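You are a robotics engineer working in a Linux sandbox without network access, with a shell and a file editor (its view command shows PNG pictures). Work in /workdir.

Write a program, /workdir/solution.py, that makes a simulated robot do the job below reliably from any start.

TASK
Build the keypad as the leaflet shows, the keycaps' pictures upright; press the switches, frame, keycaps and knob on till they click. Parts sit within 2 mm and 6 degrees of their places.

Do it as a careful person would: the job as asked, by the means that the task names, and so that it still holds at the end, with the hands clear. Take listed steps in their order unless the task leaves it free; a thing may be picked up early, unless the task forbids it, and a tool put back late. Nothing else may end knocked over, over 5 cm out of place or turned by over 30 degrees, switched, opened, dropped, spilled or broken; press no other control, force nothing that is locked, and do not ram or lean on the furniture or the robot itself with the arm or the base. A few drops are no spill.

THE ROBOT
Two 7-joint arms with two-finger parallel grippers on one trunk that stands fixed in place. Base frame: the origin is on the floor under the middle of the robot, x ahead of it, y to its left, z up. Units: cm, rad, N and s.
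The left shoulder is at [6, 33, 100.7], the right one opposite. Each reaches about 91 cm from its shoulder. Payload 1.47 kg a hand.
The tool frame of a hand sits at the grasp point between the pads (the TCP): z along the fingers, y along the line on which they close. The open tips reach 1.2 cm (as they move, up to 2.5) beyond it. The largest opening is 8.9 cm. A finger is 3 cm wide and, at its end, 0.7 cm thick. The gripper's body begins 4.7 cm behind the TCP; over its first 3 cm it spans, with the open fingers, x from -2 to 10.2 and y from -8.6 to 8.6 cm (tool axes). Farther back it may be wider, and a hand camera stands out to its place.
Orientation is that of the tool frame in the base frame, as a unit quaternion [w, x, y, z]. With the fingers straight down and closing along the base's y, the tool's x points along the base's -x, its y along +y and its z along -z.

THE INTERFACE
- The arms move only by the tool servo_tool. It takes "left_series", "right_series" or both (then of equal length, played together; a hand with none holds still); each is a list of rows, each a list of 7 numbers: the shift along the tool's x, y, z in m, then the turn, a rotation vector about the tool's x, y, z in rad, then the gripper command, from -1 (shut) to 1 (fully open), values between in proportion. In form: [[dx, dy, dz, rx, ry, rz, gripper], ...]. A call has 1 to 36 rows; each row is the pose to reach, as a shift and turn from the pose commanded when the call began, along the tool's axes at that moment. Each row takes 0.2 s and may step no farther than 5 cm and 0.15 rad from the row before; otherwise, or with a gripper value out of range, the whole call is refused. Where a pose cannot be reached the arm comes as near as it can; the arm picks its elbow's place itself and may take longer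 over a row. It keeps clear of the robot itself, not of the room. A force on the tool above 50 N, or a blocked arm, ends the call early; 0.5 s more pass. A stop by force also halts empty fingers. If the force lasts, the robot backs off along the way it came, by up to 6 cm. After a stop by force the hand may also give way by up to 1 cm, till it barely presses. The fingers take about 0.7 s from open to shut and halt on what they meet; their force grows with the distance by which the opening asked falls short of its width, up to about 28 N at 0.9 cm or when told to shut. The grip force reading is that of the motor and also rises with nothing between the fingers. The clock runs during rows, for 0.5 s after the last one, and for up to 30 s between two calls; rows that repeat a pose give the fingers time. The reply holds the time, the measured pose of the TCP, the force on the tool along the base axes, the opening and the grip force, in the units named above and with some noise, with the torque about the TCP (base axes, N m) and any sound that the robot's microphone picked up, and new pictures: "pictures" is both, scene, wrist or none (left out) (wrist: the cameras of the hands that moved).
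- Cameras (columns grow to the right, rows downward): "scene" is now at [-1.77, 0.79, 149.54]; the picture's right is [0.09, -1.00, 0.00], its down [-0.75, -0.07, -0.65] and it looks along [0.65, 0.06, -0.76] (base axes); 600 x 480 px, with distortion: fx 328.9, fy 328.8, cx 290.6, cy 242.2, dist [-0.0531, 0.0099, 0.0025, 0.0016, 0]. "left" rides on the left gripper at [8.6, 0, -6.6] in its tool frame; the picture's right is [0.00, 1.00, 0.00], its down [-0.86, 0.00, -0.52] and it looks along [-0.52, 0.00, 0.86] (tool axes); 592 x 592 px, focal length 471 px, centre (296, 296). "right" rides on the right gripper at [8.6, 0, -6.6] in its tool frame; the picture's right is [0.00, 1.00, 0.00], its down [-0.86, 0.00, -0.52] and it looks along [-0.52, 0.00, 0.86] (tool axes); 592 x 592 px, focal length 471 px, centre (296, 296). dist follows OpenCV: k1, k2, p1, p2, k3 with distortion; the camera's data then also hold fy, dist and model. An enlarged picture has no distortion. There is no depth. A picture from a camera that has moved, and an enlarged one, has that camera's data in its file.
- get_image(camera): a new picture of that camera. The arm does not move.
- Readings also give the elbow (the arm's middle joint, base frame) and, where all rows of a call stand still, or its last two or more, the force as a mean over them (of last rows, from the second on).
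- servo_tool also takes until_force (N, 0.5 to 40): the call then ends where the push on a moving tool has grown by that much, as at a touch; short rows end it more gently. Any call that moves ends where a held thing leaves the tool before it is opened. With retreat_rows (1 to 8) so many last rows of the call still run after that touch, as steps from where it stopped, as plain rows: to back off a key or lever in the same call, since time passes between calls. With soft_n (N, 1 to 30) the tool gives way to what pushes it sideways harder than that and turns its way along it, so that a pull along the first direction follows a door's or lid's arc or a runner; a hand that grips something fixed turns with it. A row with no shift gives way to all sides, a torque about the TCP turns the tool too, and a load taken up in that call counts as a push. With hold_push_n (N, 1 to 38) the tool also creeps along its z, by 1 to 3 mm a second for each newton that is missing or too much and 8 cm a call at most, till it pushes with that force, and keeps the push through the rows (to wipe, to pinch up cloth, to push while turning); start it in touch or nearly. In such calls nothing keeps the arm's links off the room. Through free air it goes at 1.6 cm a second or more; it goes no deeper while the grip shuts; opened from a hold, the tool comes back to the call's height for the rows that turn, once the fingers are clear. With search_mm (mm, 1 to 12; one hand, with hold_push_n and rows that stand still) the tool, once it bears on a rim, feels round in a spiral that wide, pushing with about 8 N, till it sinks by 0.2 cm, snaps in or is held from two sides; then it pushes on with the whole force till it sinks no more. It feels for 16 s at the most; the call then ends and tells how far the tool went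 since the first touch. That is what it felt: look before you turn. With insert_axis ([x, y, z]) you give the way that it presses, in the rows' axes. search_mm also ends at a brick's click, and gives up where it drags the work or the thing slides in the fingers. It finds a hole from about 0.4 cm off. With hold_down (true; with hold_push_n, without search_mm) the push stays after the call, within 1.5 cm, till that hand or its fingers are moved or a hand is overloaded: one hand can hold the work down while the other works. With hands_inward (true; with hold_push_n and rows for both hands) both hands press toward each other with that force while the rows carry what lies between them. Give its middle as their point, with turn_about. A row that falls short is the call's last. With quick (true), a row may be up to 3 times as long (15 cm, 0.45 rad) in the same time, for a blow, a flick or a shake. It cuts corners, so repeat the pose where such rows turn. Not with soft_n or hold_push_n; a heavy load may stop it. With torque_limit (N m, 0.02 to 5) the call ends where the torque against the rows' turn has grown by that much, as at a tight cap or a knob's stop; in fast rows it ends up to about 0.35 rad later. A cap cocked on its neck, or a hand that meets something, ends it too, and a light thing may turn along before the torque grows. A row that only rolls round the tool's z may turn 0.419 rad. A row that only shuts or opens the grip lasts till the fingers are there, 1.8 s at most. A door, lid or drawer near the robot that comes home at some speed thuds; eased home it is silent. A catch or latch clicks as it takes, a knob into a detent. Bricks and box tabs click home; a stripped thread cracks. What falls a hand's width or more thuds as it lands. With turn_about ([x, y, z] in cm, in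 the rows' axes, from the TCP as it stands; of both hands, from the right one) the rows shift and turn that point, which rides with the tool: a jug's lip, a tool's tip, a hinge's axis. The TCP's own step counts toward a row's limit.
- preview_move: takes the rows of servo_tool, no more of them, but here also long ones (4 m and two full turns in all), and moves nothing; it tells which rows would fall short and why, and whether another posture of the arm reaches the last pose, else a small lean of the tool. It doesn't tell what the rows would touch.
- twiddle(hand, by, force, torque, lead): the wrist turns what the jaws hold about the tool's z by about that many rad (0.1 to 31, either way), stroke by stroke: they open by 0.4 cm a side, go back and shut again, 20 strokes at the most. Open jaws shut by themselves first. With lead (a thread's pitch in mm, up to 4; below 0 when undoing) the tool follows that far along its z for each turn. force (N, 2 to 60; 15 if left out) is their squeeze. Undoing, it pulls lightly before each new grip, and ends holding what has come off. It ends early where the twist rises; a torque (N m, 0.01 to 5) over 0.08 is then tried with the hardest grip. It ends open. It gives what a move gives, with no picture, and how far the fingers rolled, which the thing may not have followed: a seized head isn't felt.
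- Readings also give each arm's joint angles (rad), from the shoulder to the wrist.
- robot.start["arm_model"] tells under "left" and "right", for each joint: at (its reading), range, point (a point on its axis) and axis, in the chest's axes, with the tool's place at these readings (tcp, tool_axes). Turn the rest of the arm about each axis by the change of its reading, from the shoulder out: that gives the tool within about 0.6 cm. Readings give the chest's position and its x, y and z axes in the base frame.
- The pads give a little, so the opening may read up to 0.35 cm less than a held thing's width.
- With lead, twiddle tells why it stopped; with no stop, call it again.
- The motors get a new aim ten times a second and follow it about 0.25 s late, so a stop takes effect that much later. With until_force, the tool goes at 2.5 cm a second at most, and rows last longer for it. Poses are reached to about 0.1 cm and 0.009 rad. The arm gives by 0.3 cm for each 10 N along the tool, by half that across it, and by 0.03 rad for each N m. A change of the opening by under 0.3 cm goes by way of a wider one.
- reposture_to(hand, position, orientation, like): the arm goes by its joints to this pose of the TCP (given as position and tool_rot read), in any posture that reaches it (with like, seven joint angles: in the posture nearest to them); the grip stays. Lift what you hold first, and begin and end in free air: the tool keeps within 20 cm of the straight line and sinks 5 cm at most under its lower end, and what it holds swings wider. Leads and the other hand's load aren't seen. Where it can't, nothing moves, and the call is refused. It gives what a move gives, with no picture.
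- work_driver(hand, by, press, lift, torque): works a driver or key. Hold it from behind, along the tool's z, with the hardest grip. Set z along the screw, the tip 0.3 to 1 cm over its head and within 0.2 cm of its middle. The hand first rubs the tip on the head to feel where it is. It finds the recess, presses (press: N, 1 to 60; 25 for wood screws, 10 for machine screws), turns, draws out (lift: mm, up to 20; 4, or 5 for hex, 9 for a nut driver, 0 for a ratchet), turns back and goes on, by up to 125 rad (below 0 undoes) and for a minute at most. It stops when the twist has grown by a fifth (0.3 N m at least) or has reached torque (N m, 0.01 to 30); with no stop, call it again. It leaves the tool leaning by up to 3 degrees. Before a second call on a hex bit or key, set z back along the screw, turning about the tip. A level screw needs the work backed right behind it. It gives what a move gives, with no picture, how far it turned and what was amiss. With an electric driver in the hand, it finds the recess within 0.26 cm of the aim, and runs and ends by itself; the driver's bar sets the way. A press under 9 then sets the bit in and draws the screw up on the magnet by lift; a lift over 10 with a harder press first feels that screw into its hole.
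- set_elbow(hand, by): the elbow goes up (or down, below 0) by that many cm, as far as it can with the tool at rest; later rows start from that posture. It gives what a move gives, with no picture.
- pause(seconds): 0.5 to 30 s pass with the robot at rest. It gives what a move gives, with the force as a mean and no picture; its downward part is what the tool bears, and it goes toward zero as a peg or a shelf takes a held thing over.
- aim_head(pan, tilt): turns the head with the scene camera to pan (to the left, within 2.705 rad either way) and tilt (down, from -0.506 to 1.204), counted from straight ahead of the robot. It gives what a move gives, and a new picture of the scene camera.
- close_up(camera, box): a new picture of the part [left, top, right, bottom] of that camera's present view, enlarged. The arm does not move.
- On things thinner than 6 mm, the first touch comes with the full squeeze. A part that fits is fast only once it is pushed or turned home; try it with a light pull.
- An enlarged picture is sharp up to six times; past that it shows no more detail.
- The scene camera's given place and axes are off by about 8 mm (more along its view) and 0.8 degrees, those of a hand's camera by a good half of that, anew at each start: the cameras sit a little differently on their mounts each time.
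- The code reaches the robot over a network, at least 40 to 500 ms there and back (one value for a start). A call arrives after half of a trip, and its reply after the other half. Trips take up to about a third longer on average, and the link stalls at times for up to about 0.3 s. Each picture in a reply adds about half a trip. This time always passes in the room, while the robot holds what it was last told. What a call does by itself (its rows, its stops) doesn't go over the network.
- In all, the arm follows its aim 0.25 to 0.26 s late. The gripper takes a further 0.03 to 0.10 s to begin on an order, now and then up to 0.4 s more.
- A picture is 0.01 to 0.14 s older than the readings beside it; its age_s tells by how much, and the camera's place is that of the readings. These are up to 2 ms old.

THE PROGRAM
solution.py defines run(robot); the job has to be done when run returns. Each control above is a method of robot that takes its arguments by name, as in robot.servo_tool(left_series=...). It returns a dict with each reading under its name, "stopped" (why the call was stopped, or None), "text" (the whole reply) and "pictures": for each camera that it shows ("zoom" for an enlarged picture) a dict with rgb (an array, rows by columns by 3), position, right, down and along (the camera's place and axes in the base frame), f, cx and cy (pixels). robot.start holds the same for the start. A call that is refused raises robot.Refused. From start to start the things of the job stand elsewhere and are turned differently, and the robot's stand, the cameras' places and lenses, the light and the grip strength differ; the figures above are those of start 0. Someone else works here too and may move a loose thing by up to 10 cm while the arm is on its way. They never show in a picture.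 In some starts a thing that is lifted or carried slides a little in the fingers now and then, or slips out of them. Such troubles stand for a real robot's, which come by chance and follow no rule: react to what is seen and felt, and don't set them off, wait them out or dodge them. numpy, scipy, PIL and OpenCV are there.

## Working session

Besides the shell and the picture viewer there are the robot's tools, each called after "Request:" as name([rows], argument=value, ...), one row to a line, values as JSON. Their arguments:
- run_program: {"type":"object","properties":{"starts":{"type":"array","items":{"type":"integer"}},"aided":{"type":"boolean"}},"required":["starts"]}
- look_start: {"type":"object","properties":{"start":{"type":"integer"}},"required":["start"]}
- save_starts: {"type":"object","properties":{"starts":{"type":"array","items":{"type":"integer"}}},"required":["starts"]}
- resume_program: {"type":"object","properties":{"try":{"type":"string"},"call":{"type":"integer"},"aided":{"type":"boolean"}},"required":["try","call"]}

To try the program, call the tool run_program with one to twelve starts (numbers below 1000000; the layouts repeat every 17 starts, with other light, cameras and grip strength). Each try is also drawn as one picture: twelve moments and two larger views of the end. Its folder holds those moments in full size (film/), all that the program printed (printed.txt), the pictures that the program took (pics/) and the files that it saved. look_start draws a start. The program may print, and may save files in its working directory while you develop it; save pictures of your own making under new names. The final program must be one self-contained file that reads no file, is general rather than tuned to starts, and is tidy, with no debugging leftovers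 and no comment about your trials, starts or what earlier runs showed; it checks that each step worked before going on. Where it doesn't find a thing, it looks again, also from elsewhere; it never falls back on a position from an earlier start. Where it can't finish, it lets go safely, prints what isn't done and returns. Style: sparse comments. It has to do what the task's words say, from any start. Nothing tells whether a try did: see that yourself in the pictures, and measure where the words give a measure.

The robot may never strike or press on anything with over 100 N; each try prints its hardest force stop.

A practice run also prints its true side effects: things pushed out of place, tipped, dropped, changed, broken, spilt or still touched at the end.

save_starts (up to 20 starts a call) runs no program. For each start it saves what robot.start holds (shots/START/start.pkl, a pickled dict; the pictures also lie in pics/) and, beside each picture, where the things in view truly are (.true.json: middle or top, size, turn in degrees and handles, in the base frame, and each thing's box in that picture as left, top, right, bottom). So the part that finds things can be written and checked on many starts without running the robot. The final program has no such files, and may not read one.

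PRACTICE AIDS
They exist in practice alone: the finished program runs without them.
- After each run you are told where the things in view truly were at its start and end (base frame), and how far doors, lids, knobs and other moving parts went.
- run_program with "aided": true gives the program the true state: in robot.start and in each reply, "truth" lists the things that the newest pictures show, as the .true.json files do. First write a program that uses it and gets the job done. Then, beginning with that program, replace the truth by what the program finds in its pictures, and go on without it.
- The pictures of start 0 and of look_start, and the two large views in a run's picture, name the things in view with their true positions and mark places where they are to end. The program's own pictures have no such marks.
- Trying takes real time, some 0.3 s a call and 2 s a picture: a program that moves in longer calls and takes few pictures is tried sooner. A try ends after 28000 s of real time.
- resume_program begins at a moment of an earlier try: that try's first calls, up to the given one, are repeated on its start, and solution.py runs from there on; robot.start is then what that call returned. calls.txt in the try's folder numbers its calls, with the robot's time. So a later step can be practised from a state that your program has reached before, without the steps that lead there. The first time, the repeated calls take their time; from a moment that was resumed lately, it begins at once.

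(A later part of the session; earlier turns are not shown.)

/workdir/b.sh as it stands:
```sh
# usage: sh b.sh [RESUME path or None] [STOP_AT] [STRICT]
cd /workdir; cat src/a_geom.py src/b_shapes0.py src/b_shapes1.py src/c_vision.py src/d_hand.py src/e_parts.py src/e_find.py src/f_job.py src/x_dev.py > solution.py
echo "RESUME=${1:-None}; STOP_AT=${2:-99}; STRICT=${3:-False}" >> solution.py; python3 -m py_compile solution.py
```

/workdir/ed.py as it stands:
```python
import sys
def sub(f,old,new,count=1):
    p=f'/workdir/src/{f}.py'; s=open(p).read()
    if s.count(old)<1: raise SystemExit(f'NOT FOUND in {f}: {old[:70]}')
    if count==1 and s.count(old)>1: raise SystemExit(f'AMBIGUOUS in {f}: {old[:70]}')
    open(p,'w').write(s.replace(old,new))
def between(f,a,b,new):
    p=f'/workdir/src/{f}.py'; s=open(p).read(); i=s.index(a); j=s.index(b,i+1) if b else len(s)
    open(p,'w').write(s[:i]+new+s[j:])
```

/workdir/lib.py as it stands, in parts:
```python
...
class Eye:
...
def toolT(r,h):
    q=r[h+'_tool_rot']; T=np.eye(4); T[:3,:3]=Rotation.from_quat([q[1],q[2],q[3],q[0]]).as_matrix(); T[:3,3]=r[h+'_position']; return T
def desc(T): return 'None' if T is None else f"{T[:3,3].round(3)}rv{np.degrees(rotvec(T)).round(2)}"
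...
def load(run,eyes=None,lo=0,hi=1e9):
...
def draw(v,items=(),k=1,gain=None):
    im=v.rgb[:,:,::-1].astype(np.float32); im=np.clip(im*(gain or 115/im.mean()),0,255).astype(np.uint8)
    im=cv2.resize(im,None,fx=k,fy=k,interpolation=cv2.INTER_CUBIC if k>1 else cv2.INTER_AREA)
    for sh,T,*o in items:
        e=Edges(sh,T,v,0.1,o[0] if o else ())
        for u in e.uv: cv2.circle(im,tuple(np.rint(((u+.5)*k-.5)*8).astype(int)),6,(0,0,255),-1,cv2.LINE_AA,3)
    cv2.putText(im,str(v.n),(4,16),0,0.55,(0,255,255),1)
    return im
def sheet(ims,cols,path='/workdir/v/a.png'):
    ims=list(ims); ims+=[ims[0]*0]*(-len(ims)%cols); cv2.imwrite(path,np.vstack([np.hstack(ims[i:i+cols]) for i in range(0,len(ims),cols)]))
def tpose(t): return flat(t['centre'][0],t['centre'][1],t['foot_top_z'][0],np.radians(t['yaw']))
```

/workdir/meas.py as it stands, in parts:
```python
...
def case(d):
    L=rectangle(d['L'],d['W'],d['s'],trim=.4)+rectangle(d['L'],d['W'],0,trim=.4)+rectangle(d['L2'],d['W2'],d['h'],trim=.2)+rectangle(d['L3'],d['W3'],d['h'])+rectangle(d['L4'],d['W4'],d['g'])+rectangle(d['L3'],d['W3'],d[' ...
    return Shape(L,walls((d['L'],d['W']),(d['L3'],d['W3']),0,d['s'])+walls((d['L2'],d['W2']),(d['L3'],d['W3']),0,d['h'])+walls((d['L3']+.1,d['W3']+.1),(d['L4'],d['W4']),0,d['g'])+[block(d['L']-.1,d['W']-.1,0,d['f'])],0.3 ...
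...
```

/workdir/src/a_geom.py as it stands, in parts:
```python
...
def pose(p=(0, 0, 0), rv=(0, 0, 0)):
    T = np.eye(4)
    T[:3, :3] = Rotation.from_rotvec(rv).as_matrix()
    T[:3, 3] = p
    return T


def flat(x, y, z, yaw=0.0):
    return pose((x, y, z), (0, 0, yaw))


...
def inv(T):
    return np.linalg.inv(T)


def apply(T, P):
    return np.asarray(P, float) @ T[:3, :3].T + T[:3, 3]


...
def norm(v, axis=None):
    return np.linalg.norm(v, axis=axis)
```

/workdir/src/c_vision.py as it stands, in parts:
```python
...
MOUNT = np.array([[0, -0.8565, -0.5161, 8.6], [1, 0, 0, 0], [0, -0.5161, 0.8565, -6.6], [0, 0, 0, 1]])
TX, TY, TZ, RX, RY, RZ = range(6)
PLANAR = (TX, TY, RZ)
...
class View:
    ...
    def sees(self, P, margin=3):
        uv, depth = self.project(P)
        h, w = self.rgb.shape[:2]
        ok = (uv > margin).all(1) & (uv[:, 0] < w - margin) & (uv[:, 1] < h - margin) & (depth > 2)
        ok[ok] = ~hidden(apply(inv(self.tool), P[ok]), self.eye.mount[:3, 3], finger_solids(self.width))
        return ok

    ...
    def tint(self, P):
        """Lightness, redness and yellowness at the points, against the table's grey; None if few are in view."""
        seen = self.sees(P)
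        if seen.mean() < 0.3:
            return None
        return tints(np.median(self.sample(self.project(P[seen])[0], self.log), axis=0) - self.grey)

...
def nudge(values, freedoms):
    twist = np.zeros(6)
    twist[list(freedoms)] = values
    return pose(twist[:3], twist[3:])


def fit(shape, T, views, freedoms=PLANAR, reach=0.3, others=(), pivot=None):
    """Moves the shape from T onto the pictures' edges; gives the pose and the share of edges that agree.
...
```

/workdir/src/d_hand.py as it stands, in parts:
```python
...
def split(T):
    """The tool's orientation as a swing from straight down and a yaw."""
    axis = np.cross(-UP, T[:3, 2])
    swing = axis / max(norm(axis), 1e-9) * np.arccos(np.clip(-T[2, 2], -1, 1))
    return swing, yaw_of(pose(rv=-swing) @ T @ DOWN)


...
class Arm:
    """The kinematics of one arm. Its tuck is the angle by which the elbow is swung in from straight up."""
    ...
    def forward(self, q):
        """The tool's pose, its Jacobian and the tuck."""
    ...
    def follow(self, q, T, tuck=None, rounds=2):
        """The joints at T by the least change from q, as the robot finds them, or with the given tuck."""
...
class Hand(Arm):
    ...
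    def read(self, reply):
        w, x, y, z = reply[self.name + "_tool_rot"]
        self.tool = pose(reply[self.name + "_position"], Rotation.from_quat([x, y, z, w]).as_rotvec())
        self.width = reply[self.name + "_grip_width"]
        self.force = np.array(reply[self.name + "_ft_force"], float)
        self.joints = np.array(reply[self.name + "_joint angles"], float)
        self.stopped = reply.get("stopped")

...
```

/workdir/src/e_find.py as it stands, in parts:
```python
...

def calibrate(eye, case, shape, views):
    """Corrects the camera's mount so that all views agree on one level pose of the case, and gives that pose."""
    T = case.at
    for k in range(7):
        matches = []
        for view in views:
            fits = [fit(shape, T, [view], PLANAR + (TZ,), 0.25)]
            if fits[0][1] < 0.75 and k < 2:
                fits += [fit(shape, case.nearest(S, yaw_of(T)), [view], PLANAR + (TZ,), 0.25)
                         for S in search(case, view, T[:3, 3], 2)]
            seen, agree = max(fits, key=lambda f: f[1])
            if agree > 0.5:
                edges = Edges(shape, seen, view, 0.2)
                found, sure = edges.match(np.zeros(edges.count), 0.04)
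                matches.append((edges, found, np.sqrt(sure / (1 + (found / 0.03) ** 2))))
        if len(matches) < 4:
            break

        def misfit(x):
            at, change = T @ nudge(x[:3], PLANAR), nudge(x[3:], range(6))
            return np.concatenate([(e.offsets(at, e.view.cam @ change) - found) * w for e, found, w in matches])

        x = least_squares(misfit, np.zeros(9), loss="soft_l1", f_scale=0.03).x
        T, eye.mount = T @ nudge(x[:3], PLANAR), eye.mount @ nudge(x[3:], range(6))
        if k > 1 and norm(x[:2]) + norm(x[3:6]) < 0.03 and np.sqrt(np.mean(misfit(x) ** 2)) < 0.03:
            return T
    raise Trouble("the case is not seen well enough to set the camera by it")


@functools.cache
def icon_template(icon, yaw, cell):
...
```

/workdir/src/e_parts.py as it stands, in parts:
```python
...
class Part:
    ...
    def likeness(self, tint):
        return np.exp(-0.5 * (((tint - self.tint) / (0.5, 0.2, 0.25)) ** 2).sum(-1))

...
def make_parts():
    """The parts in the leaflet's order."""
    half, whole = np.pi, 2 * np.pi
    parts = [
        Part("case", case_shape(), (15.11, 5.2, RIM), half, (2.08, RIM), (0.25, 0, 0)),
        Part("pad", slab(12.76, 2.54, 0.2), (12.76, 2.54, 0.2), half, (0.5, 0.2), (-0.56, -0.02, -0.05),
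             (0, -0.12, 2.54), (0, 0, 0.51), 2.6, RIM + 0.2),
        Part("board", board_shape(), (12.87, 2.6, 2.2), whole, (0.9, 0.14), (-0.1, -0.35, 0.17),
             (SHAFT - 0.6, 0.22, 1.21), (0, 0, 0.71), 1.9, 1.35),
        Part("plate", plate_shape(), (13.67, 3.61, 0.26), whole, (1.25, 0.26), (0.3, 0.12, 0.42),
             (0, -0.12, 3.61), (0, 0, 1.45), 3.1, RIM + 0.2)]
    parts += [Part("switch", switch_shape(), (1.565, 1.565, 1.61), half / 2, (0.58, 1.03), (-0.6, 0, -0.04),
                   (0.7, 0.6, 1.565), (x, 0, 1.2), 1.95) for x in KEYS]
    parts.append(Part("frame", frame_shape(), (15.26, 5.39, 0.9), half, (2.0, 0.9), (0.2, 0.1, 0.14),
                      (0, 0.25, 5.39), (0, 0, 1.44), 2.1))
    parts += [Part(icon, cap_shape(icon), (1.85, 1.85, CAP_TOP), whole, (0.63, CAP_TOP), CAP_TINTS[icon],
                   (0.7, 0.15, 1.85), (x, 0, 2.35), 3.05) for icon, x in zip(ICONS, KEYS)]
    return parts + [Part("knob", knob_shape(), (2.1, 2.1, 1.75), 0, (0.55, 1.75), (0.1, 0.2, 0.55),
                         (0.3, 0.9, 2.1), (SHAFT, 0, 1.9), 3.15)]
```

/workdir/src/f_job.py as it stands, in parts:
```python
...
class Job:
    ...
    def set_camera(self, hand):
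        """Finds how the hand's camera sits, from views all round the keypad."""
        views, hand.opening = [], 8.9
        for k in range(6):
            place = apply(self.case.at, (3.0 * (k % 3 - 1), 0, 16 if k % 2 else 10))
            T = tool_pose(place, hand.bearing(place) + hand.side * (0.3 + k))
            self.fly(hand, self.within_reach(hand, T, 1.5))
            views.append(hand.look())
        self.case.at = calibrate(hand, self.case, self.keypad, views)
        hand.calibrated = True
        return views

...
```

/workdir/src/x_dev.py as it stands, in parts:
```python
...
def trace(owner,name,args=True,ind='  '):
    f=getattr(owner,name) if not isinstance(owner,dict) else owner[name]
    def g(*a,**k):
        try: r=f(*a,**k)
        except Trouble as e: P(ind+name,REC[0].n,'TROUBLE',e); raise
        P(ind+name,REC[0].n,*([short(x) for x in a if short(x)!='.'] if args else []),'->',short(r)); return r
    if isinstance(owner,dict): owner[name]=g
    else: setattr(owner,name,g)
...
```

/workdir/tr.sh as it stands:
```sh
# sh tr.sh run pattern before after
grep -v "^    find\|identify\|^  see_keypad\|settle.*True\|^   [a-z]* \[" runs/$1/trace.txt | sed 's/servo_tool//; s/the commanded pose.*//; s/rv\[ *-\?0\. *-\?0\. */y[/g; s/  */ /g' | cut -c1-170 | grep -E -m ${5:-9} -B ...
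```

View /workdir/v/a.png

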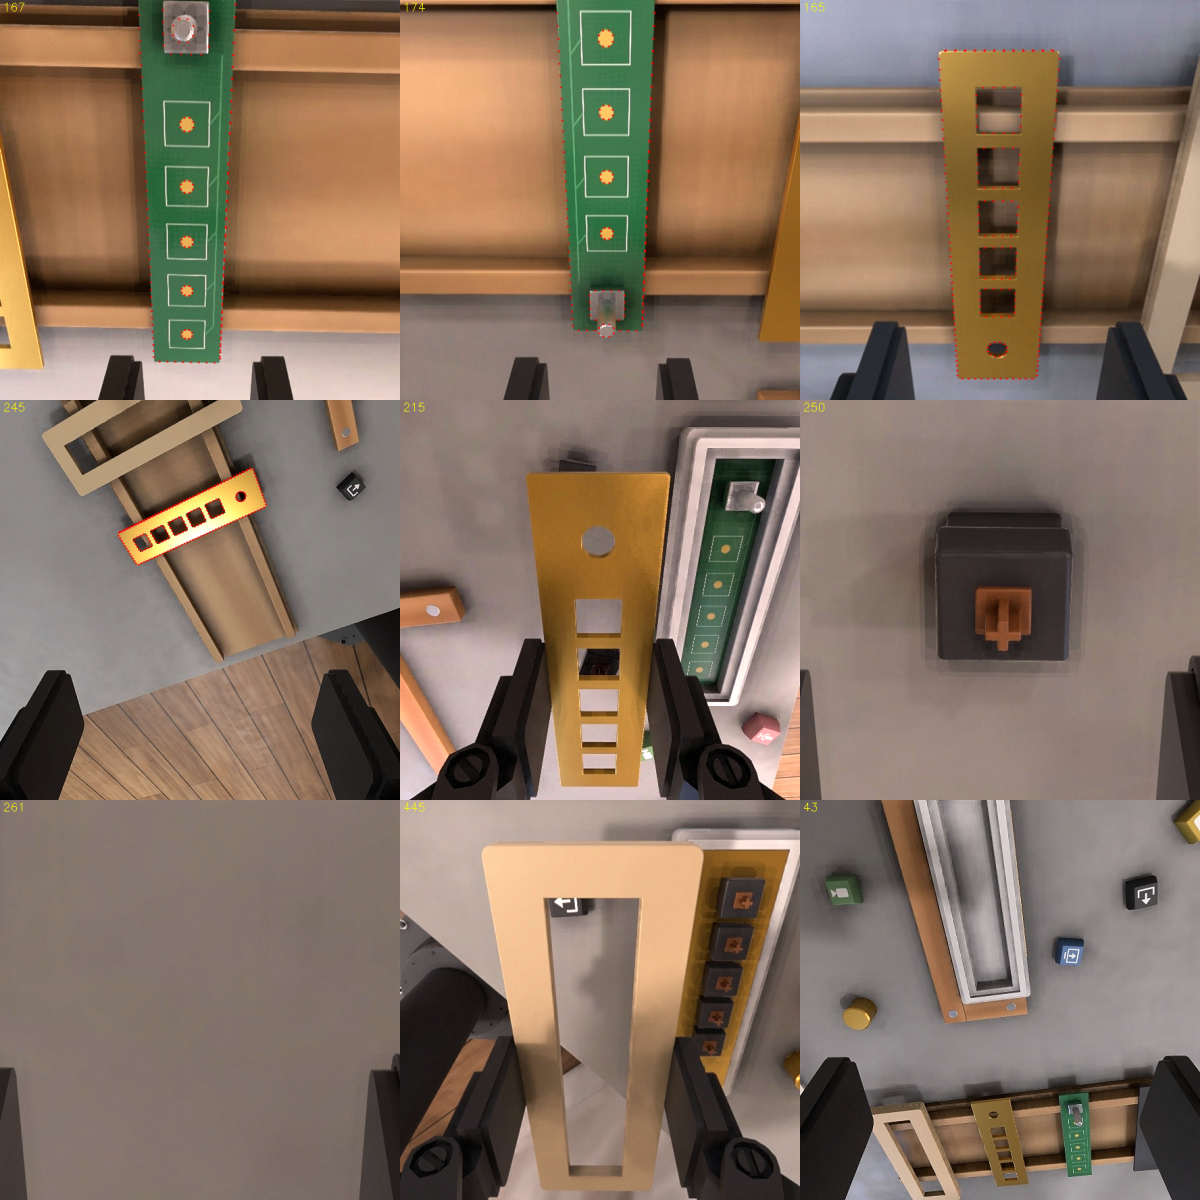

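```bash
cd /workdir && export OMP_NUM_THREADS=1 && cat > t2.py <<'EOF'
from lib import *
L=pickle.load(open('runs/022_start9/log.pkl','rb'))
for n in range(210,217): 
    k,kw,r=L[n-1]; print(n,k,r.get('left_position'),r.get('left_grip_width'),r.get('left_ft_force'),r.get('time_s'),len(kw.get('left_series',[])),r.get('heard'))
print([ (t['name'],t['centre'],t['foot_top_z'],t['tilt'],t['yaw']) for t in L[214][2]['truth'] if 'switch' in t['name'] or 'plate' in t['name']])
T0=toolT(L[211][2],'left'); rows=np.array(L[212][1]['left_series'])
for r in rows: 
    T=T0@pose(r[:3]*100,r[3:6]); q=apply(inv(T),(60.2,-2.7,72)); print(T[:3,3].round(1),round(np.degrees(split(T)[1])),q.round(2))
EOF
python3 t2.py; sed -n 211,214p runs/022_start9/calls.txt
```

```text
210 servo_tool [69.39, 27.4, 76.1] 3.6 [0.0, 0.1, 0.8] 430.3 4 None
211 servo_tool [69.3, 27.38, 76.9] 3.6 [-0.5, 0.1, 0.0] 431.7 3 None
212 servo_tool [67.63, 23.74, 76.98] 3.6 [1.1, 0.4, -1.3] 433.5 5 None
213 servo_tool [60.12, -4.53, 76.96] 3.6 [-0.3, 0.5, 0.2] 437.5 16 snap
214 servo_tool [60.2, -4.38, 80.76] 3.6 [0.2, -0.2, -1.4] 439.7 7 None
215 get_image None None None None 0 None
216 servo_tool [54.43, -3.75, 77.77] 3.6 [-0.9, 0.3, 5.5] 443.2 10 None
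[('brass plate', [60.2, -4.3, 78.6], [78.5, 78.8], 0, -97.0), ('key switch', [61.5, -15.5, 72.8], [72.0, 73.6], 0, -71.0), ('key switch', [77.3, -11.5, 72.8], [72.0, 73.6], 0, -154.0), ('key switch', [60.3, -3.1, 76.6], [75.8, 77.5], 1, -24.0), ('key switch', [60.5, -10.0, 72.8], [72.0, 73.6], 0, -107.0), ('key switch', [68.2, -21.6, 72.8], [72.0, 73.6], 0, -103.0)]
[67.6 23.7 77. ] 105 [23.73 13.83  4.98]
[67.3 22.6 77. ] 104 [22.88 12.88  4.98]
[66.7 20.2 77. ] 102 [21.1  11.06  4.98]
[66.1 17.9 77. ] 100 [19.24  9.37  4.97]
[65.5 15.5 77. ] 98 [17.29  7.81  4.97]
[64.9 13.2 77. ] 96 [15.26  6.39  4.97]
[64.2 10.8 77. ] 95 [13.17  5.1   4.96]
[63.6  8.5 77. ] 93 [11.01  3.95  4.96]
[63.   6.1 77. ] 91 [8.79 2.95 4.96]
[62.4  3.8 77. ] 89 [6.52 2.09 4.95]
[61.8  1.4 77. ] 87 [4.21 1.38 4.95]
[61.2 -0.9 76.9] 85 [1.86 0.81 4.95]
[60.5 -3.3 76.9] 84 [-0.52  0.4   4.95]
[60.2 -4.4 76.9] 83 [-1.71  0.25  4.94]
[60.2 -4.4 76.9] 83 [-1.71  0.25  4.94]
[60.2 -4.4 76.9] 83 [-1.71  0.25  4.94]
211 431.7 s servo_tool
212 433.5 s servo_tool
213 437.5 s servo_tool
214 439.7 s servo_tool
```

```bash
cd /workdir && export OMP_NUM_THREADS=1
cat > t2.py <<'EOF'
from lib import *
L=pickle.load(open('runs/022_start6/log.pkl','rb')); st=pickle.load(open('shots/6/start.pkl','rb')); A=Arm(st,'right')
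for n in range(381,391): 
    k,kw,r=L[n-1]
    if 'right_position' in r: print(n,k,r['right_position'],round(np.degrees(split(toolT(r,'right'))[1])),r['right_elbow'],np.round(r['right_joint angles'],2),round(A.forward(np.array(r['right_joint angles']))[2],2),len(kw.get('right_series',[])))
print('min elbow y per run')
for d in sorted(glob.glob('runs/022*')):
    L=pickle.load(open(d+'/log.pkl','rb')); e=np.array([r['right_elbow']+r['left_elbow'] for k,kw,r in L[8:] if 'right_elbow' in r]); print(d,e[:,1].min(),e[:,1].max(),e[:,4].min(),e[:,4].max())
E={'left':Eye(),'right':Eye()}
V=load('022_start1',E); case=make_parts()[0]; vs=list(V.values())[-6:]
T=flat(70,-6,72,-np.pi/2); ims=[]
for v in vs:
    S,a=fit(case.shape,T,[v],PLANAR+(TZ,),0.6); print(desc(S),a); ims.append(draw(v,[(case.shape,S)],0.6))
sheet(ims,3)
EOF
python3 t2.py; grep "find.*case" runs/022_start1/trace.txt | cut -c1-140
```

```text
381 servo_tool [58.2, 2.85, 77.07] -70 [18.96, -9.19, 112.45] [ 1.23  1.06 -0.94  1.42  0.89  1.12 -1.78] 0.78 4
382 servo_tool [58.17, 2.9, 81.16] -70 [18.78, -9.76, 114.35] [ 1.24  0.99 -0.96  1.42  0.83  1.17 -1.75] 0.76 6
383 servo_tool [58.22, 2.8, 82.94] -70 [18.39, -9.8, 114.88] [ 1.25  0.98 -1.    1.4   0.83  1.22 -1.75] 0.78 3
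384 servo_tool [58.4, 3.0, 91.92] -70 [18.29, -11.56, 117.02] [ 1.23  0.88 -1.05  1.27  0.75  1.39 -1.7 ] 0.77 6
385 reposture_to [58.27, 2.96, 91.99] -70 [20.04, -15.73, 120.37] [ 1.03  0.71 -0.65  1.3   0.42  1.27 -1.55] 0.42 0
386 servo_tool [48.78, -22.29, 105.91] -28 [8.41, -36.57, 130.15] [ 1.11 -0.2  -0.78  1.92 -0.15  1.36 -2.28] -0.18 13
387 servo_tool [48.86, -22.4, 106.0] -29 [8.34, -36.46, 130.45] [ 1.11 -0.19 -0.78  1.92 -0.14  1.36 -2.28] -0.18 4
388 servo_tool [48.8, -22.38, 106.59] -29 [8.34, -36.46, 130.45] [ 1.11 -0.19 -0.78  1.9  -0.14  1.38 -2.28] -0.18 4
389 servo_tool [48.78, -22.4, 110.52] -29 [8.56, -35.96, 130.33] [ 1.1  -0.18 -0.77  1.78 -0.13  1.49 -2.29] -0.17 6
390 reposture_to [48.31, -22.45, 112.15] -29 [6.62, -33.74, 130.29] [ 0.5  -0.16 -0.22  1.77 -0.05  1.49 -2.36] -0.05 0
min elbow y per run
runs/022_start0 -24.29 -7.07 14.09 34.25
runs/022_start1 -24.09 -8.06 33.64 33.64
runs/022_start12 -40.49 -4.68 7.35 34.89
runs/022_start13 -32.2 -12.99 33.31 33.89
runs/022_start2 -25.83 -3.81 9.16 35.04
runs/022_start3 -31.37 -9.66 33.05 33.77
runs/022_start6 -36.57 -4.72 9.48 35.19
runs/022_start9 -24.76 -5.88 9.24 34.62
[69.287 -6.034 71.994]rv[  0.     0.   -89.74] 0.7001874543112064
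[69.732 -5.525 72.017]rv[  0.     0.   -89.75] 0.6272860580189141
[70.459 -5.677 71.888]rv[  0.     0.   -89.78] 0.7665141051503992
[69.982 -6.213 71.927]rv[  0.     0.   -89.75] 0.5071061379537416
[70.383 -6.272 72.052]rv[  0.     0.   -89.77] 0.6433266273210938
[69.786 -6.526 71.959]rv[  0.     0.   -89.77] 0.7546396065106901
    find 24 case [64.46  1.24 72.  ] 32 -> ([69.66 -6.25 72.  ]rv[ 0.   0.  90.1],0.689)
    find 24 case [64.41 -8.95 72.  ] 32 -> ([69.69 -5.58 72.  ]rv[ 0.   0.  90.2],0.767)
```

View /workdir/v/a.png

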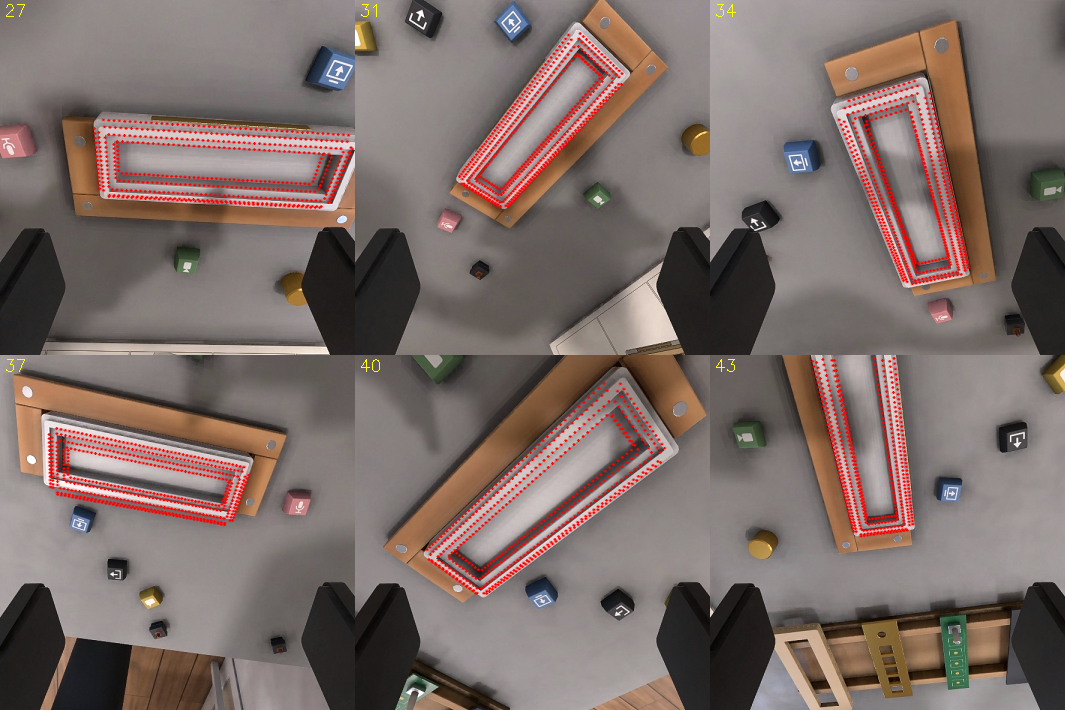

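```bash
cd /workdir && export OMP_NUM_THREADS=1 && cat > t2.py <<'EOF'
from lib import *
import lib
for d in sorted(glob.glob('runs/022*')):
    L=pickle.load(open(d+'/log.pkl','rb')); st=pickle.load(open(f"shots/{d.split('start')[1]}/start.pkl",'rb'))
    for h in('right','left'):
        A=Arm(st,h); prev=None; out=[]
        for n,(k,kw,r) in enumerate(L,1):
            if h+'_position' not in r: continue
            if prev is not None and h+'_series' in kw and len(kw[h+'_series'])>7:
                q=np.array(prev[h+'_joint angles']); T0=toolT(prev,h)
                if r.get('stopped') and 'arm' not in r['stopped']: prev=r; continue
                for row in kw[h+'_series']: q=A.follow(q,T0@pose(np.array(row[:3])*100,row[3:6]))
                a,b=A.forward(q)[2],A.forward(np.array(r[h+'_joint angles']))[2]
                if abs(a-b)>0.2: out.append(f"{n}:{a:.1f}/{b:.1f} z{r[h+'_position'][2]:.0f} q7={r[h+'_joint angles'][6]:.1f} q2={r[h+'_joint angles'][1]:.1f}")
            prev=r
        if out: print(d,h,out)
E={'left':Eye(),'right':Eye()}
V=load('022_start1',E); case=make_parts()[0]; vs=list(V.values())[-6:]
ls=least_squares
def ls2(f,*a,**k):
    r=ls(f,*a,**k); print('   x',r.x[:2],r.x[3:6],'rms',np.sqrt(np.mean(f(r.x)**2)).round(4),len(r.fun)); return r
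lib.least_squares=ls2
f0=fit
def f2(*a,**k):
    r=f0(*a,**k); print(round(r[1],2),end=' '); return r
lib.fit=f2
case.at=flat(69.69,-5.58,72,np.radians(90.2))
print(desc(calibrate(E['right'],case,case.shape,vs)))
EOF
python3 t2.py 2>&1 | cut -c1-260
```

```text
runs/022_start12 right ['25:1.4/1.7 z83 q7=3.1 q2=1.5']
runs/022_start6 right ['386:-0.4/-0.2 z106 q7=-2.3 q2=-0.2']
runs/022_start9 right ['340:0.2/0.4 z96 q7=-1.8 q2=0.4']
0.43 0.7 0.7 0.63 0.62 0.62 0.45 0.79 0.71 0.48 0.77 0.63 0.27 0.65 0.57 0.58 0.65 0.93    x [-0.605 -0.225] [-0.267  0.998  0.52 ] rms 0.1057 3075
0.73 0.69 0.51 0.63 0.55 0.63 0.72 0.72 0.62 0.73 0.73 0.55 0.61 0.61 0.52 0.74 0.91 0.92    x [ 0.008 -0.   ] [0.036 0.132 0.003] rms 0.0644 3076
0.71 0.59 0.73 0.72 0.62 0.74    x [ 0.003 -0.013] [ 0.174 -0.064 -0.022] rms 0.062 3086
0.74 0.56 0.71 0.72 0.64 0.74    x [-0.005  0.007] [-0.063 -0.044  0.004] rms 0.0522 3086
0.75 0.61 0.7 0.74 0.62 0.74    x [ 0.003 -0.009] [ 0.047  0.063 -0.004] rms 0.0636 3087
0.74 0.56 0.71 0.72 0.64 0.74    x [-0.003  0.01 ] [-0.044 -0.063  0.004] rms 0.052 3086
0.75 0.61 0.7 0.74 0.62 0.74    x [ 0.003 -0.01 ] [ 0.044  0.063 -0.004] rms 0.0636 3087
Traceback (most recent call last):
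  File "/workdir/t2.py", line 28, in <module>
    print(desc(calibrate(E['right'],case,case.shape,vs)))
               ~~~~~~~~~^^^^^^^^^^^^^^^^^^^^^^^^^^^^^^^
  File "e_find", line 84, in calibrate
lib.Trouble: the case is not seen well enough to set the camera by it
```

```bash
cd /workdir && export OMP_NUM_THREADS=1 && cat > t3.py <<'EOF'
from lib import *
P_=make_parts(); K={'keypad case':P_[0],'damping pad':P_[1],'circuit board':P_[2],'brass plate':P_[3],'key switch':P_[4],'top frame':P_[9],'volume knob':P_[15]}
D={k:[] for k in K}
for d in sorted(glob.glob('runs/022*')):
    run=d[5:]
    if run=='022_start1': continue
    for n,v in load(run).items():
        for t in v.truth or []:
            p=K.get(t['name'])
            if p is None or t['tilt']>2 or abs(t['foot_top_z'][0]-(73.8 if p.long and p is not P_[0] else 72))>0.15: continue
            T=tpose(t)
            if v.sees(apply(T,p.shape.points)).mean()<0.85: continue
            if not p.long and v.f<700: continue
            T,a=fit(p.shape,T,[v],p.freedoms,0.15)
            if a>0.55: D[t['name']].append([*v.tint(apply(T,p.face)),a])
for k,d in D.items():
    d=np.array(d); print(k,len(d),K[k].tint); print(np.percentile(d,[0,10,50,90,100],axis=0).T.round(2).tolist())
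EOF
time python3 t3.py
```

```text
keypad case 166 [0.25 0.   0.  ]
[[-0.13, 0.27, 0.4, 0.47, 0.54], [-0.05, -0.02, -0.01, 0.01, 0.09], [-0.04, -0.02, -0.01, 0.0, 0.1], [0.56, 0.66, 0.88, 0.96, 1.0]]
damping pad 33 [-0.56 -0.02 -0.05]
[[-0.79, -0.73, -0.56, -0.46, -0.35], [-0.07, -0.03, -0.02, -0.0, 0.01], [-0.09, -0.07, -0.05, -0.03, -0.02], [0.79, 0.82, 0.87, 1.0, 1.0]]
circuit board 26 [-0.1  -0.35  0.17]
[[-0.43, -0.31, -0.15, 0.14, 0.33], [-0.57, -0.49, -0.43, -0.24, -0.15], [-0.07, 0.03, 0.2, 0.26, 0.29], [0.58, 0.86, 0.95, 0.98, 1.0]]
brass plate 68 [0.3  0.12 0.42]
[[-0.32, -0.31, -0.07, 0.59, 0.8], [0.02, 0.07, 0.19, 0.22, 0.24], [0.33, 0.37, 0.58, 0.61, 0.63], [0.76, 0.84, 0.93, 0.99, 1.0]]
key switch 49 [-0.6   0.   -0.04]
[[-0.88, -0.77, -0.72, -0.6, -0.31], [-0.06, -0.03, 0.0, 0.02, 0.18], [-0.09, -0.06, -0.03, -0.01, 0.03], [0.55, 0.85, 0.96, 1.0, 1.0]]
top frame 35 [0.2  0.1  0.14]
[[-0.08, 0.08, 0.12, 0.26, 0.39], [0.05, 0.09, 0.11, 0.13, 0.15], [0.06, 0.13, 0.18, 0.21, 0.22], [0.81, 0.91, 0.98, 1.0, 1.0]]
volume knob 9 [0.1  0.2  0.55]
[[-0.31, -0.24, -0.14, -0.03, 0.1], [0.19, 0.2, 0.23, 0.24, 0.25], [0.55, 0.58, 0.61, 0.66, 0.66], [0.85, 0.86, 0.9, 0.97, 0.97]]
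real	0m29.923s
user	0m25.618s
sys	0m4.373s
```

```bash
cd /workdir && export OMP_NUM_THREADS=1 && cat >> src/c_vision.py <<'EOF'
def fit_widely(shape, T, view, freedoms=PLANAR, others=()):
    """Like fit, for a rough T: it also tries the parallel edges next to those that it meets first."""
    best = fit(shape, T, [view], freedoms, 0.6, others)
    for axis in (TY, TX, TY):
        if best[1] < 0.82:
            starts = [best[0] @ nudge([d], [axis]) for d in (-0.7, -0.35, 0.35, 0.7)]
            best = max([best] + [fit(shape, S, [view], freedoms, 0.2, others) for S in starts], key=lambda f: f[1])
    return best


EOF
python3 - <<'EOF'
from ed import *
between('e_find','def calibrate(','            if agree > 0.5:','''def calibrate(eye, shape, T, views):
    """Corrects the camera's mount so that all views agree on one level pose of the shape, and gives that pose."""
    for k in range(7):
        matches = []
        for view in views:
            seen, agree = fit_widely(shape, T, view) if k < 3 else (T, 0)
            seen, agree = fit(shape, seen, [view], PLANAR + (TZ,), 0.1)
''')
s=open('src/e_find.py').read(); i=s.index('def calibrate('); j=s.index('@functools.cache')
cal=s[i:j].replace("seen, agree = fit_widely(shape, T, view) if k < 3 else (T, 0)\n            seen, agree = fit(shape, seen, [view], PLANAR + (TZ,), 0.1)","seen, agree = fit_widely(shape, T, view, PLANAR + (TZ,))").replace("if k > 1 and norm","if norm").replace("range(7)","range(6)")
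open('src/e_find.py','w').write(s[:i]+s[j:]); open('src/c_vision.py','a').write(cal)
sub('f_job','calibrate(hand, self.case, self.keypad, views)','calibrate(hand, self.keypad, self.case.at, views)')
sub('e_parts','''        return np.exp(-0.5 * (((tint - self.tint) / (0.5, 0.2, 0.25)) ** 2).sum(-1))''','''        # Brass is light or dark with the angle of the light.
        slack = (0.2, 0.04, 0.04) + np.abs(self.tint[[2, 1, 2]]) * (0.7, 0.3, 0.3)
        return np.exp(-0.5 * ((np.maximum(0, np.abs(tint - self.tint) - slack) / (0.3, 0.1, 0.12)) ** 2).sum(-1))''')
sub('e_parts','(0.25, 0, 0))','(0.37, 0, 0))'); sub('e_parts','(-0.1, -0.35, 0.17)','(-0.1, -0.42, 0.2)'); sub('e_parts','(0.3, 0.12, 0.42)','(0.2, 0.17, 0.52)')
sub('e_parts','(-0.6, 0, -0.04)','(-0.68, 0, -0.03)'); sub('e_parts','(0.2, 0.1, 0.14)','(0.15, 0.11, 0.18)'); sub('e_parts','(0.1, 0.2, 0.55)','(-0.05, 0.22, 0.6)')
sub('e_parts','(x, 0, 2.35), 3.05','(x, 0, 2.63), 3.05')
EOF
cat > t1.py <<'EOF'
from lib import *
import lib
case=make_parts()[0]; rng=np.random.default_rng(0)
for d in sorted(glob.glob('runs/022*')):
    run=d[5:]; L=pickle.load(open(d+'/log.pkl','rb'))
    ends=[int(l.split()[1]) for l in open(d+'/trace.txt') if l.startswith('  set_camera')]
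    for e in ends:
        E={'left':Eye(),'right':Eye()}; vs=list(load(run,E,e-26,e).values())[-6:]; h=vs[0].hand
        t=[t for v in vs for t in v.truth if 'case' in t['name']][0]; T0=tpose(t); t=time.time()
        try:
            T=calibrate(E[h],case.shape,T0@flat(*rng.normal(0,0.45,2),0,rng.normal(0,0.02)),vs)
            print(run,h,desc(inv(T0)@T),desc(inv(MOUNT)@E[h].mount),round(time.time()-t),[round(fit(case.shape,T,[v],reach=0.1)[1],2) for v in vs])
        except Trouble: print(run,h,'FAIL')
EOF
python3 t1.py | sed 's/  */ /g'
```

```text
022_start0 right [-0.009 0.034 0. ]rv[ 0. 0. -0.01] [0.025 0.231 0.463]rv[ 0.34 -0.36 0.42] 12 [0.89, 0.92, 0.9, 0.92, 0.94, 0.84]
022_start0 left [-0.004 0.025 0. ]rv[0. 0. 0.38] [-0.196 -0.229 0.36 ]rv[-0.4 -0.05 -0.1 ] 12 [0.77, 0.79, 0.96, 0.91, 0.9, 0.82]
022_start1 right FAIL
022_start12 right [ 0. -0.007 0. ]rv[ 0. 0. -0.2] [-0.424 0.047 -0.092]rv[-0.01 0.18 0.1 ] 9 [0.81, 0.8, 0.91, 0.93, 0.85, 0.89]
022_start12 left [-0.003 -0.01 0. ]rv[ 0. 0. -0.12] [ 0.242 -0.111 -0.074]rv[ 0.35 -0.54 0.42] 36 [0.81, 0.85, 0.99, 0.99, 0.93, 0.91]
022_start13 right [ 0.043 -0.019 0. ]rv[0. 0. 0.02] [ 0.18 -0.321 -0.764]rv[-0.08 -0.27 0.18] 41 [0.85, 0.92, 1.0, 0.96, 0.82, 0.89]
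022_start2 right [-0.018 -0.042 0. ]rv[0. 0. 0.65] [0.489 0.103 0.63 ]rv[ 0.27 0.16 -0.6 ] 47 [0.92, 0.93, 0.95, 0.99, 0.95, 0.98]
022_start2 left [-0.028 -0.042 0. ]rv[ 0. 0. -0.18] [ 0.254 0.238 -0.062]rv[-0.4 -0.31 -0.21] 30 [0.79, 0.88, 0.89, 0.96, 0.91, 0.88]
022_start3 right [ 0.026 -0.002 0. ]rv[ 0. 0. -0.16] [-0.197 -0.056 0.496]rv[ 0.12 -0.48 -0.06] 33 [0.82, 0.9, 0.95, 0.89, 0.82, 0.89]
022_start6 right [-0.007 -0.015 0. ]rv[ 0. 0. -0.49] [-0.064 0.073 0.503]rv[-0.3 -0.03 0.28] 23 [0.93, 0.95, 0.93, 0.99, 0.89, 0.91]
022_start6 left [-0.01 -0.011 0. ]rv[ 0. 0. -0.08] [-0.54 -0.345 -0.796]rv[ 0.33 -0.33 -0.17] 33 [0.89, 0.87, 0.9, 0.86, 0.88, 0.87]
022_start9 right [ 0.006 -0.015 0. ]rv[ 0. 0. -0.09] [ 0.025 0.281 -0.638]rv[-0.23 0.13 -0.16] 23 [0.86, 0.84, 0.91, 0.99, 0.99, 0.83]
022_start9 left [ 0.003 -0.007 0. ]rv[0. 0. 0.14] [0.013 0.225 0.524]rv[ 0.45 0.03 -0.13] 11 [0.83, 0.89, 0.96, 0.99, 0.94, 0.91]
```

```bash
cd /workdir && export OMP_NUM_THREADS=1 && cat > t2.py <<'EOF'
from lib import *
import lib
E={'left':Eye(),'right':Eye()}
V=load('022_start1',E); case=make_parts()[0]; vs=list(V.values())[-6:]
ls=least_squares
def ls2(f,*a,**k):
    r=ls(f,*a,**k); print('   x',r.x[:2],r.x[3:6],'rms',np.sqrt(np.mean(f(r.x)**2)).round(4),len(r.fun)); return r
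lib.least_squares=ls2
f0=fit_widely
def f2(sh,T,*a,**k):
    r=f0(sh,T,*a,**k); print(round(r[1],2),(inv(T)@r[0])[:3,3].round(2),end=' '); return r
lib.fit_widely=f2
try: print(desc(calibrate(E['right'],case.shape,flat(70,-6,72,np.radians(-90)),vs)))
except Trouble: pass
print(desc(inv(MOUNT)@E['right'].mount),vs[0].f,vs[0].centre)
ims=[]
for v in vs[:4]:
    S,a=f0(case.shape,flat(70,-6,72,np.radians(-90)),v,PLANAR+(TZ,)); ims.append(draw(v,[(case.shape,S)],1))
sheet(ims,2)
EOF
python3 t2.py 2>&1 | sed 's/  */ /g' | cut -c1-260
```

```text
0.7 [ 0.03 -1.15 0.01] 0.79 [-0.9 -0.24 -0.07] 0.78 [-0.68 0.46 -0.12] 0.77 [ 0.21 0.77 -0.05] 0.67 [0.84 0.38 0.02] 0.75 [ 0.53 -0.21 -0.04] x [ 0.089 -0.086] [0.676 0.454 0.555] rms 0.0776 3102
0.64 [ 0.01 -0.12 0.06] 0.86 [-0.34 -0. 0.43] 0.76 [ 0.05 -0.06 -0.16] 0.79 [ 0.02 0.43 -0.13] 0.7 [ 0.02 -0.11 -0.03] 0.76 [-0.44 0.08 -0.08] x [-0.02 0.119] [-0.255 -0.227 0.054] rms 0.1193 3053
0.66 [0.02 0.12 0.03] 0.8 [-0.22 -0.03 0.33] 0.69 [-0.29 -0.06 -0.12] 0.75 [-0.02 -0.26 0.06] 0.68 [-0.03 -0.22 -0.01] 0.92 [-0.24 -0.05 0.52] x [-0.047 -0.06 ] [ 0.051 -0.264 0.031] rms 0.0785 3095
0.66 [ 0.08 0.05 -0.07] 0.84 [ 0.03 -0.09 0.35] 0.69 [-0.12 -0.02 -0.02] 0.75 [ 0.02 -0.04 -0.08] 0.73 [0.08 0.02 0.12] 0.92 [-0.07 -0.05 0.37] x [0.012 0.001] [-0.296 0.189 0.125] rms 0.0405 3086
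0.62 [ 0.03 -0.41 -0.01] 0.84 [-0.01 -0.05 0.21] 0.83 [-0.17 -0.04 0.17] 0.98 [-0.09 0.06 0.31] 0.68 [ 0.03 -0.02 -0.02] 0.92 [-0.07 -0.03 0.25] x [-0.034 -0.051] [-0.048 0.456 0.18 ] rms 0.0731 3041
0.82 [-0.01 0.14 0.13] 0.94 [0.01 0.01 0.17] 0.99 [ 0.04 -0.02 0.08] 0.99 [-0.03 0.1 0.2 ] 0.91 [-0.06 -0.01 0.15] 0.92 [0.02 0. 0.18] x [-0.018 0.046] [-0.302 -0.178 0.124] rms 0.0146 3036
[-0.184 0.417 1.034]rv[-0.2 -0.02 0.06] 471.2 [295.5 295.5]
```

```bash
cd /workdir && export OMP_NUM_THREADS=1 && python3 - <<'EOF'
from ed import *
between('c_vision','def fit_widely(','def calibrate','''def fit_widely(shape, T, view, freedoms=PLANAR, others=()):
    """Like fit, for a rough T: it also tries the parallel edges next to those that it meets first."""
    best = fit(shape, T, [view], freedoms, 0.6, others)
    for axis in (TY, TZ, TX):
        if best[1] < 0.8 and axis in freedoms:
            starts = [best[0] @ nudge([d], [axis]) for d in (-0.8, -0.4, 0.4, 0.8)]
            best = max([best] + [fit(shape, S, [view], freedoms, 0.3, others) for S in starts], key=lambda f: f[1])
    return best


''')
sub('c_vision','fit_widely(shape, T, view, PLANAR + (TZ,))','fit_widely(shape, T, view, (TX, TY, TZ, RZ))')
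sub('c_vision','for k in range(6):\n        matches','for _ in range(8):\n        matches')
sub('c_vision','if norm(x[:2]) + norm(x[3:6]) < 0.03 and np.sqrt(np.mean(misfit(x) ** 2)) < 0.03:','if norm(x[:2]) + norm(x[3:6]) < 0.3 and np.sqrt(np.mean(misfit(x) ** 2)) < 0.025:')
EOF
sed -i 's/t=time.time()/t=time.process_time()/; s/round(time.time()-t)/round(time.process_time()-t)/' t1.py; python3 t1.py | sed 's/  */ /g'
```

```text
022_start0 right [-0.009 0.034 0. ]rv[ 0. 0. -0.01] [0.026 0.231 0.463]rv[ 0.34 -0.36 0.42] 4 [0.89, 0.92, 0.9, 0.92, 0.94, 0.84]
022_start0 left [-0.004 0.025 0. ]rv[0. 0. 0.38] [-0.196 -0.229 0.36 ]rv[-0.4 -0.05 -0.1 ] 13 [0.77, 0.79, 0.96, 0.91, 0.9, 0.82]
022_start1 right [-0.014 -0.028 0. ]rv[0. 0. 0.18] [-0.189 0.418 1.033]rv[-0.2 -0.01 0.06] 12 [0.81, 0.94, 0.98, 0.99, 0.93, 0.92]
022_start12 right [ 0. -0.007 0. ]rv[ 0. 0. -0.19] [-0.425 0.047 -0.092]rv[-0.01 0.18 0.1 ] 5 [0.81, 0.8, 0.91, 0.93, 0.85, 0.89]
022_start12 left [-0.003 -0.01 0. ]rv[ 0. 0. -0.12] [ 0.242 -0.111 -0.074]rv[ 0.35 -0.54 0.42] 17 [0.81, 0.85, 0.99, 0.99, 0.93, 0.91]
022_start13 right [ 0.043 -0.019 0. ]rv[0. 0. 0.02] [ 0.18 -0.321 -0.764]rv[-0.08 -0.27 0.18] 6 [0.85, 0.92, 1.0, 0.96, 0.82, 0.89]
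022_start2 right [-0.017 -0.042 0. ]rv[0. 0. 0.65] [0.489 0.105 0.63 ]rv[ 0.28 0.16 -0.61] 8 [0.92, 0.93, 0.95, 0.99, 0.95, 0.98]
022_start2 left [-0.027 -0.042 0. ]rv[ 0. 0. -0.2] [ 0.253 0.243 -0.062]rv[-0.39 -0.3 -0.2 ] 5 [0.79, 0.88, 0.89, 0.96, 0.92, 0.88]
022_start3 right [ 0.026 -0.002 0. ]rv[ 0. 0. -0.16] [-0.198 -0.056 0.496]rv[ 0.12 -0.48 -0.06] 7 [0.82, 0.9, 0.95, 0.89, 0.82, 0.89]
022_start6 right [-0.007 -0.015 0. ]rv[ 0. 0. -0.49] [-0.064 0.073 0.503]rv[-0.3 -0.03 0.28] 4 [0.93, 0.95, 0.93, 0.99, 0.89, 0.91]
022_start6 left [-0.01 -0.011 0. ]rv[ 0. 0. -0.08] [-0.54 -0.345 -0.796]rv[ 0.33 -0.33 -0.17] 11 [0.89, 0.87, 0.9, 0.86, 0.88, 0.87]
022_start9 right [ 0.006 -0.015 0. ]rv[ 0. 0. -0.09] [ 0.025 0.281 -0.638]rv[-0.23 0.13 -0.16] 8 [0.86, 0.84, 0.91, 0.99, 0.99, 0.83]
022_start9 left [ 0.003 -0.007 0. ]rv[0. 0. 0.14] [0.013 0.225 0.524]rv[ 0.45 0.03 -0.13] 7 [0.83, 0.89, 0.96, 0.99, 0.94, 0.91]
```

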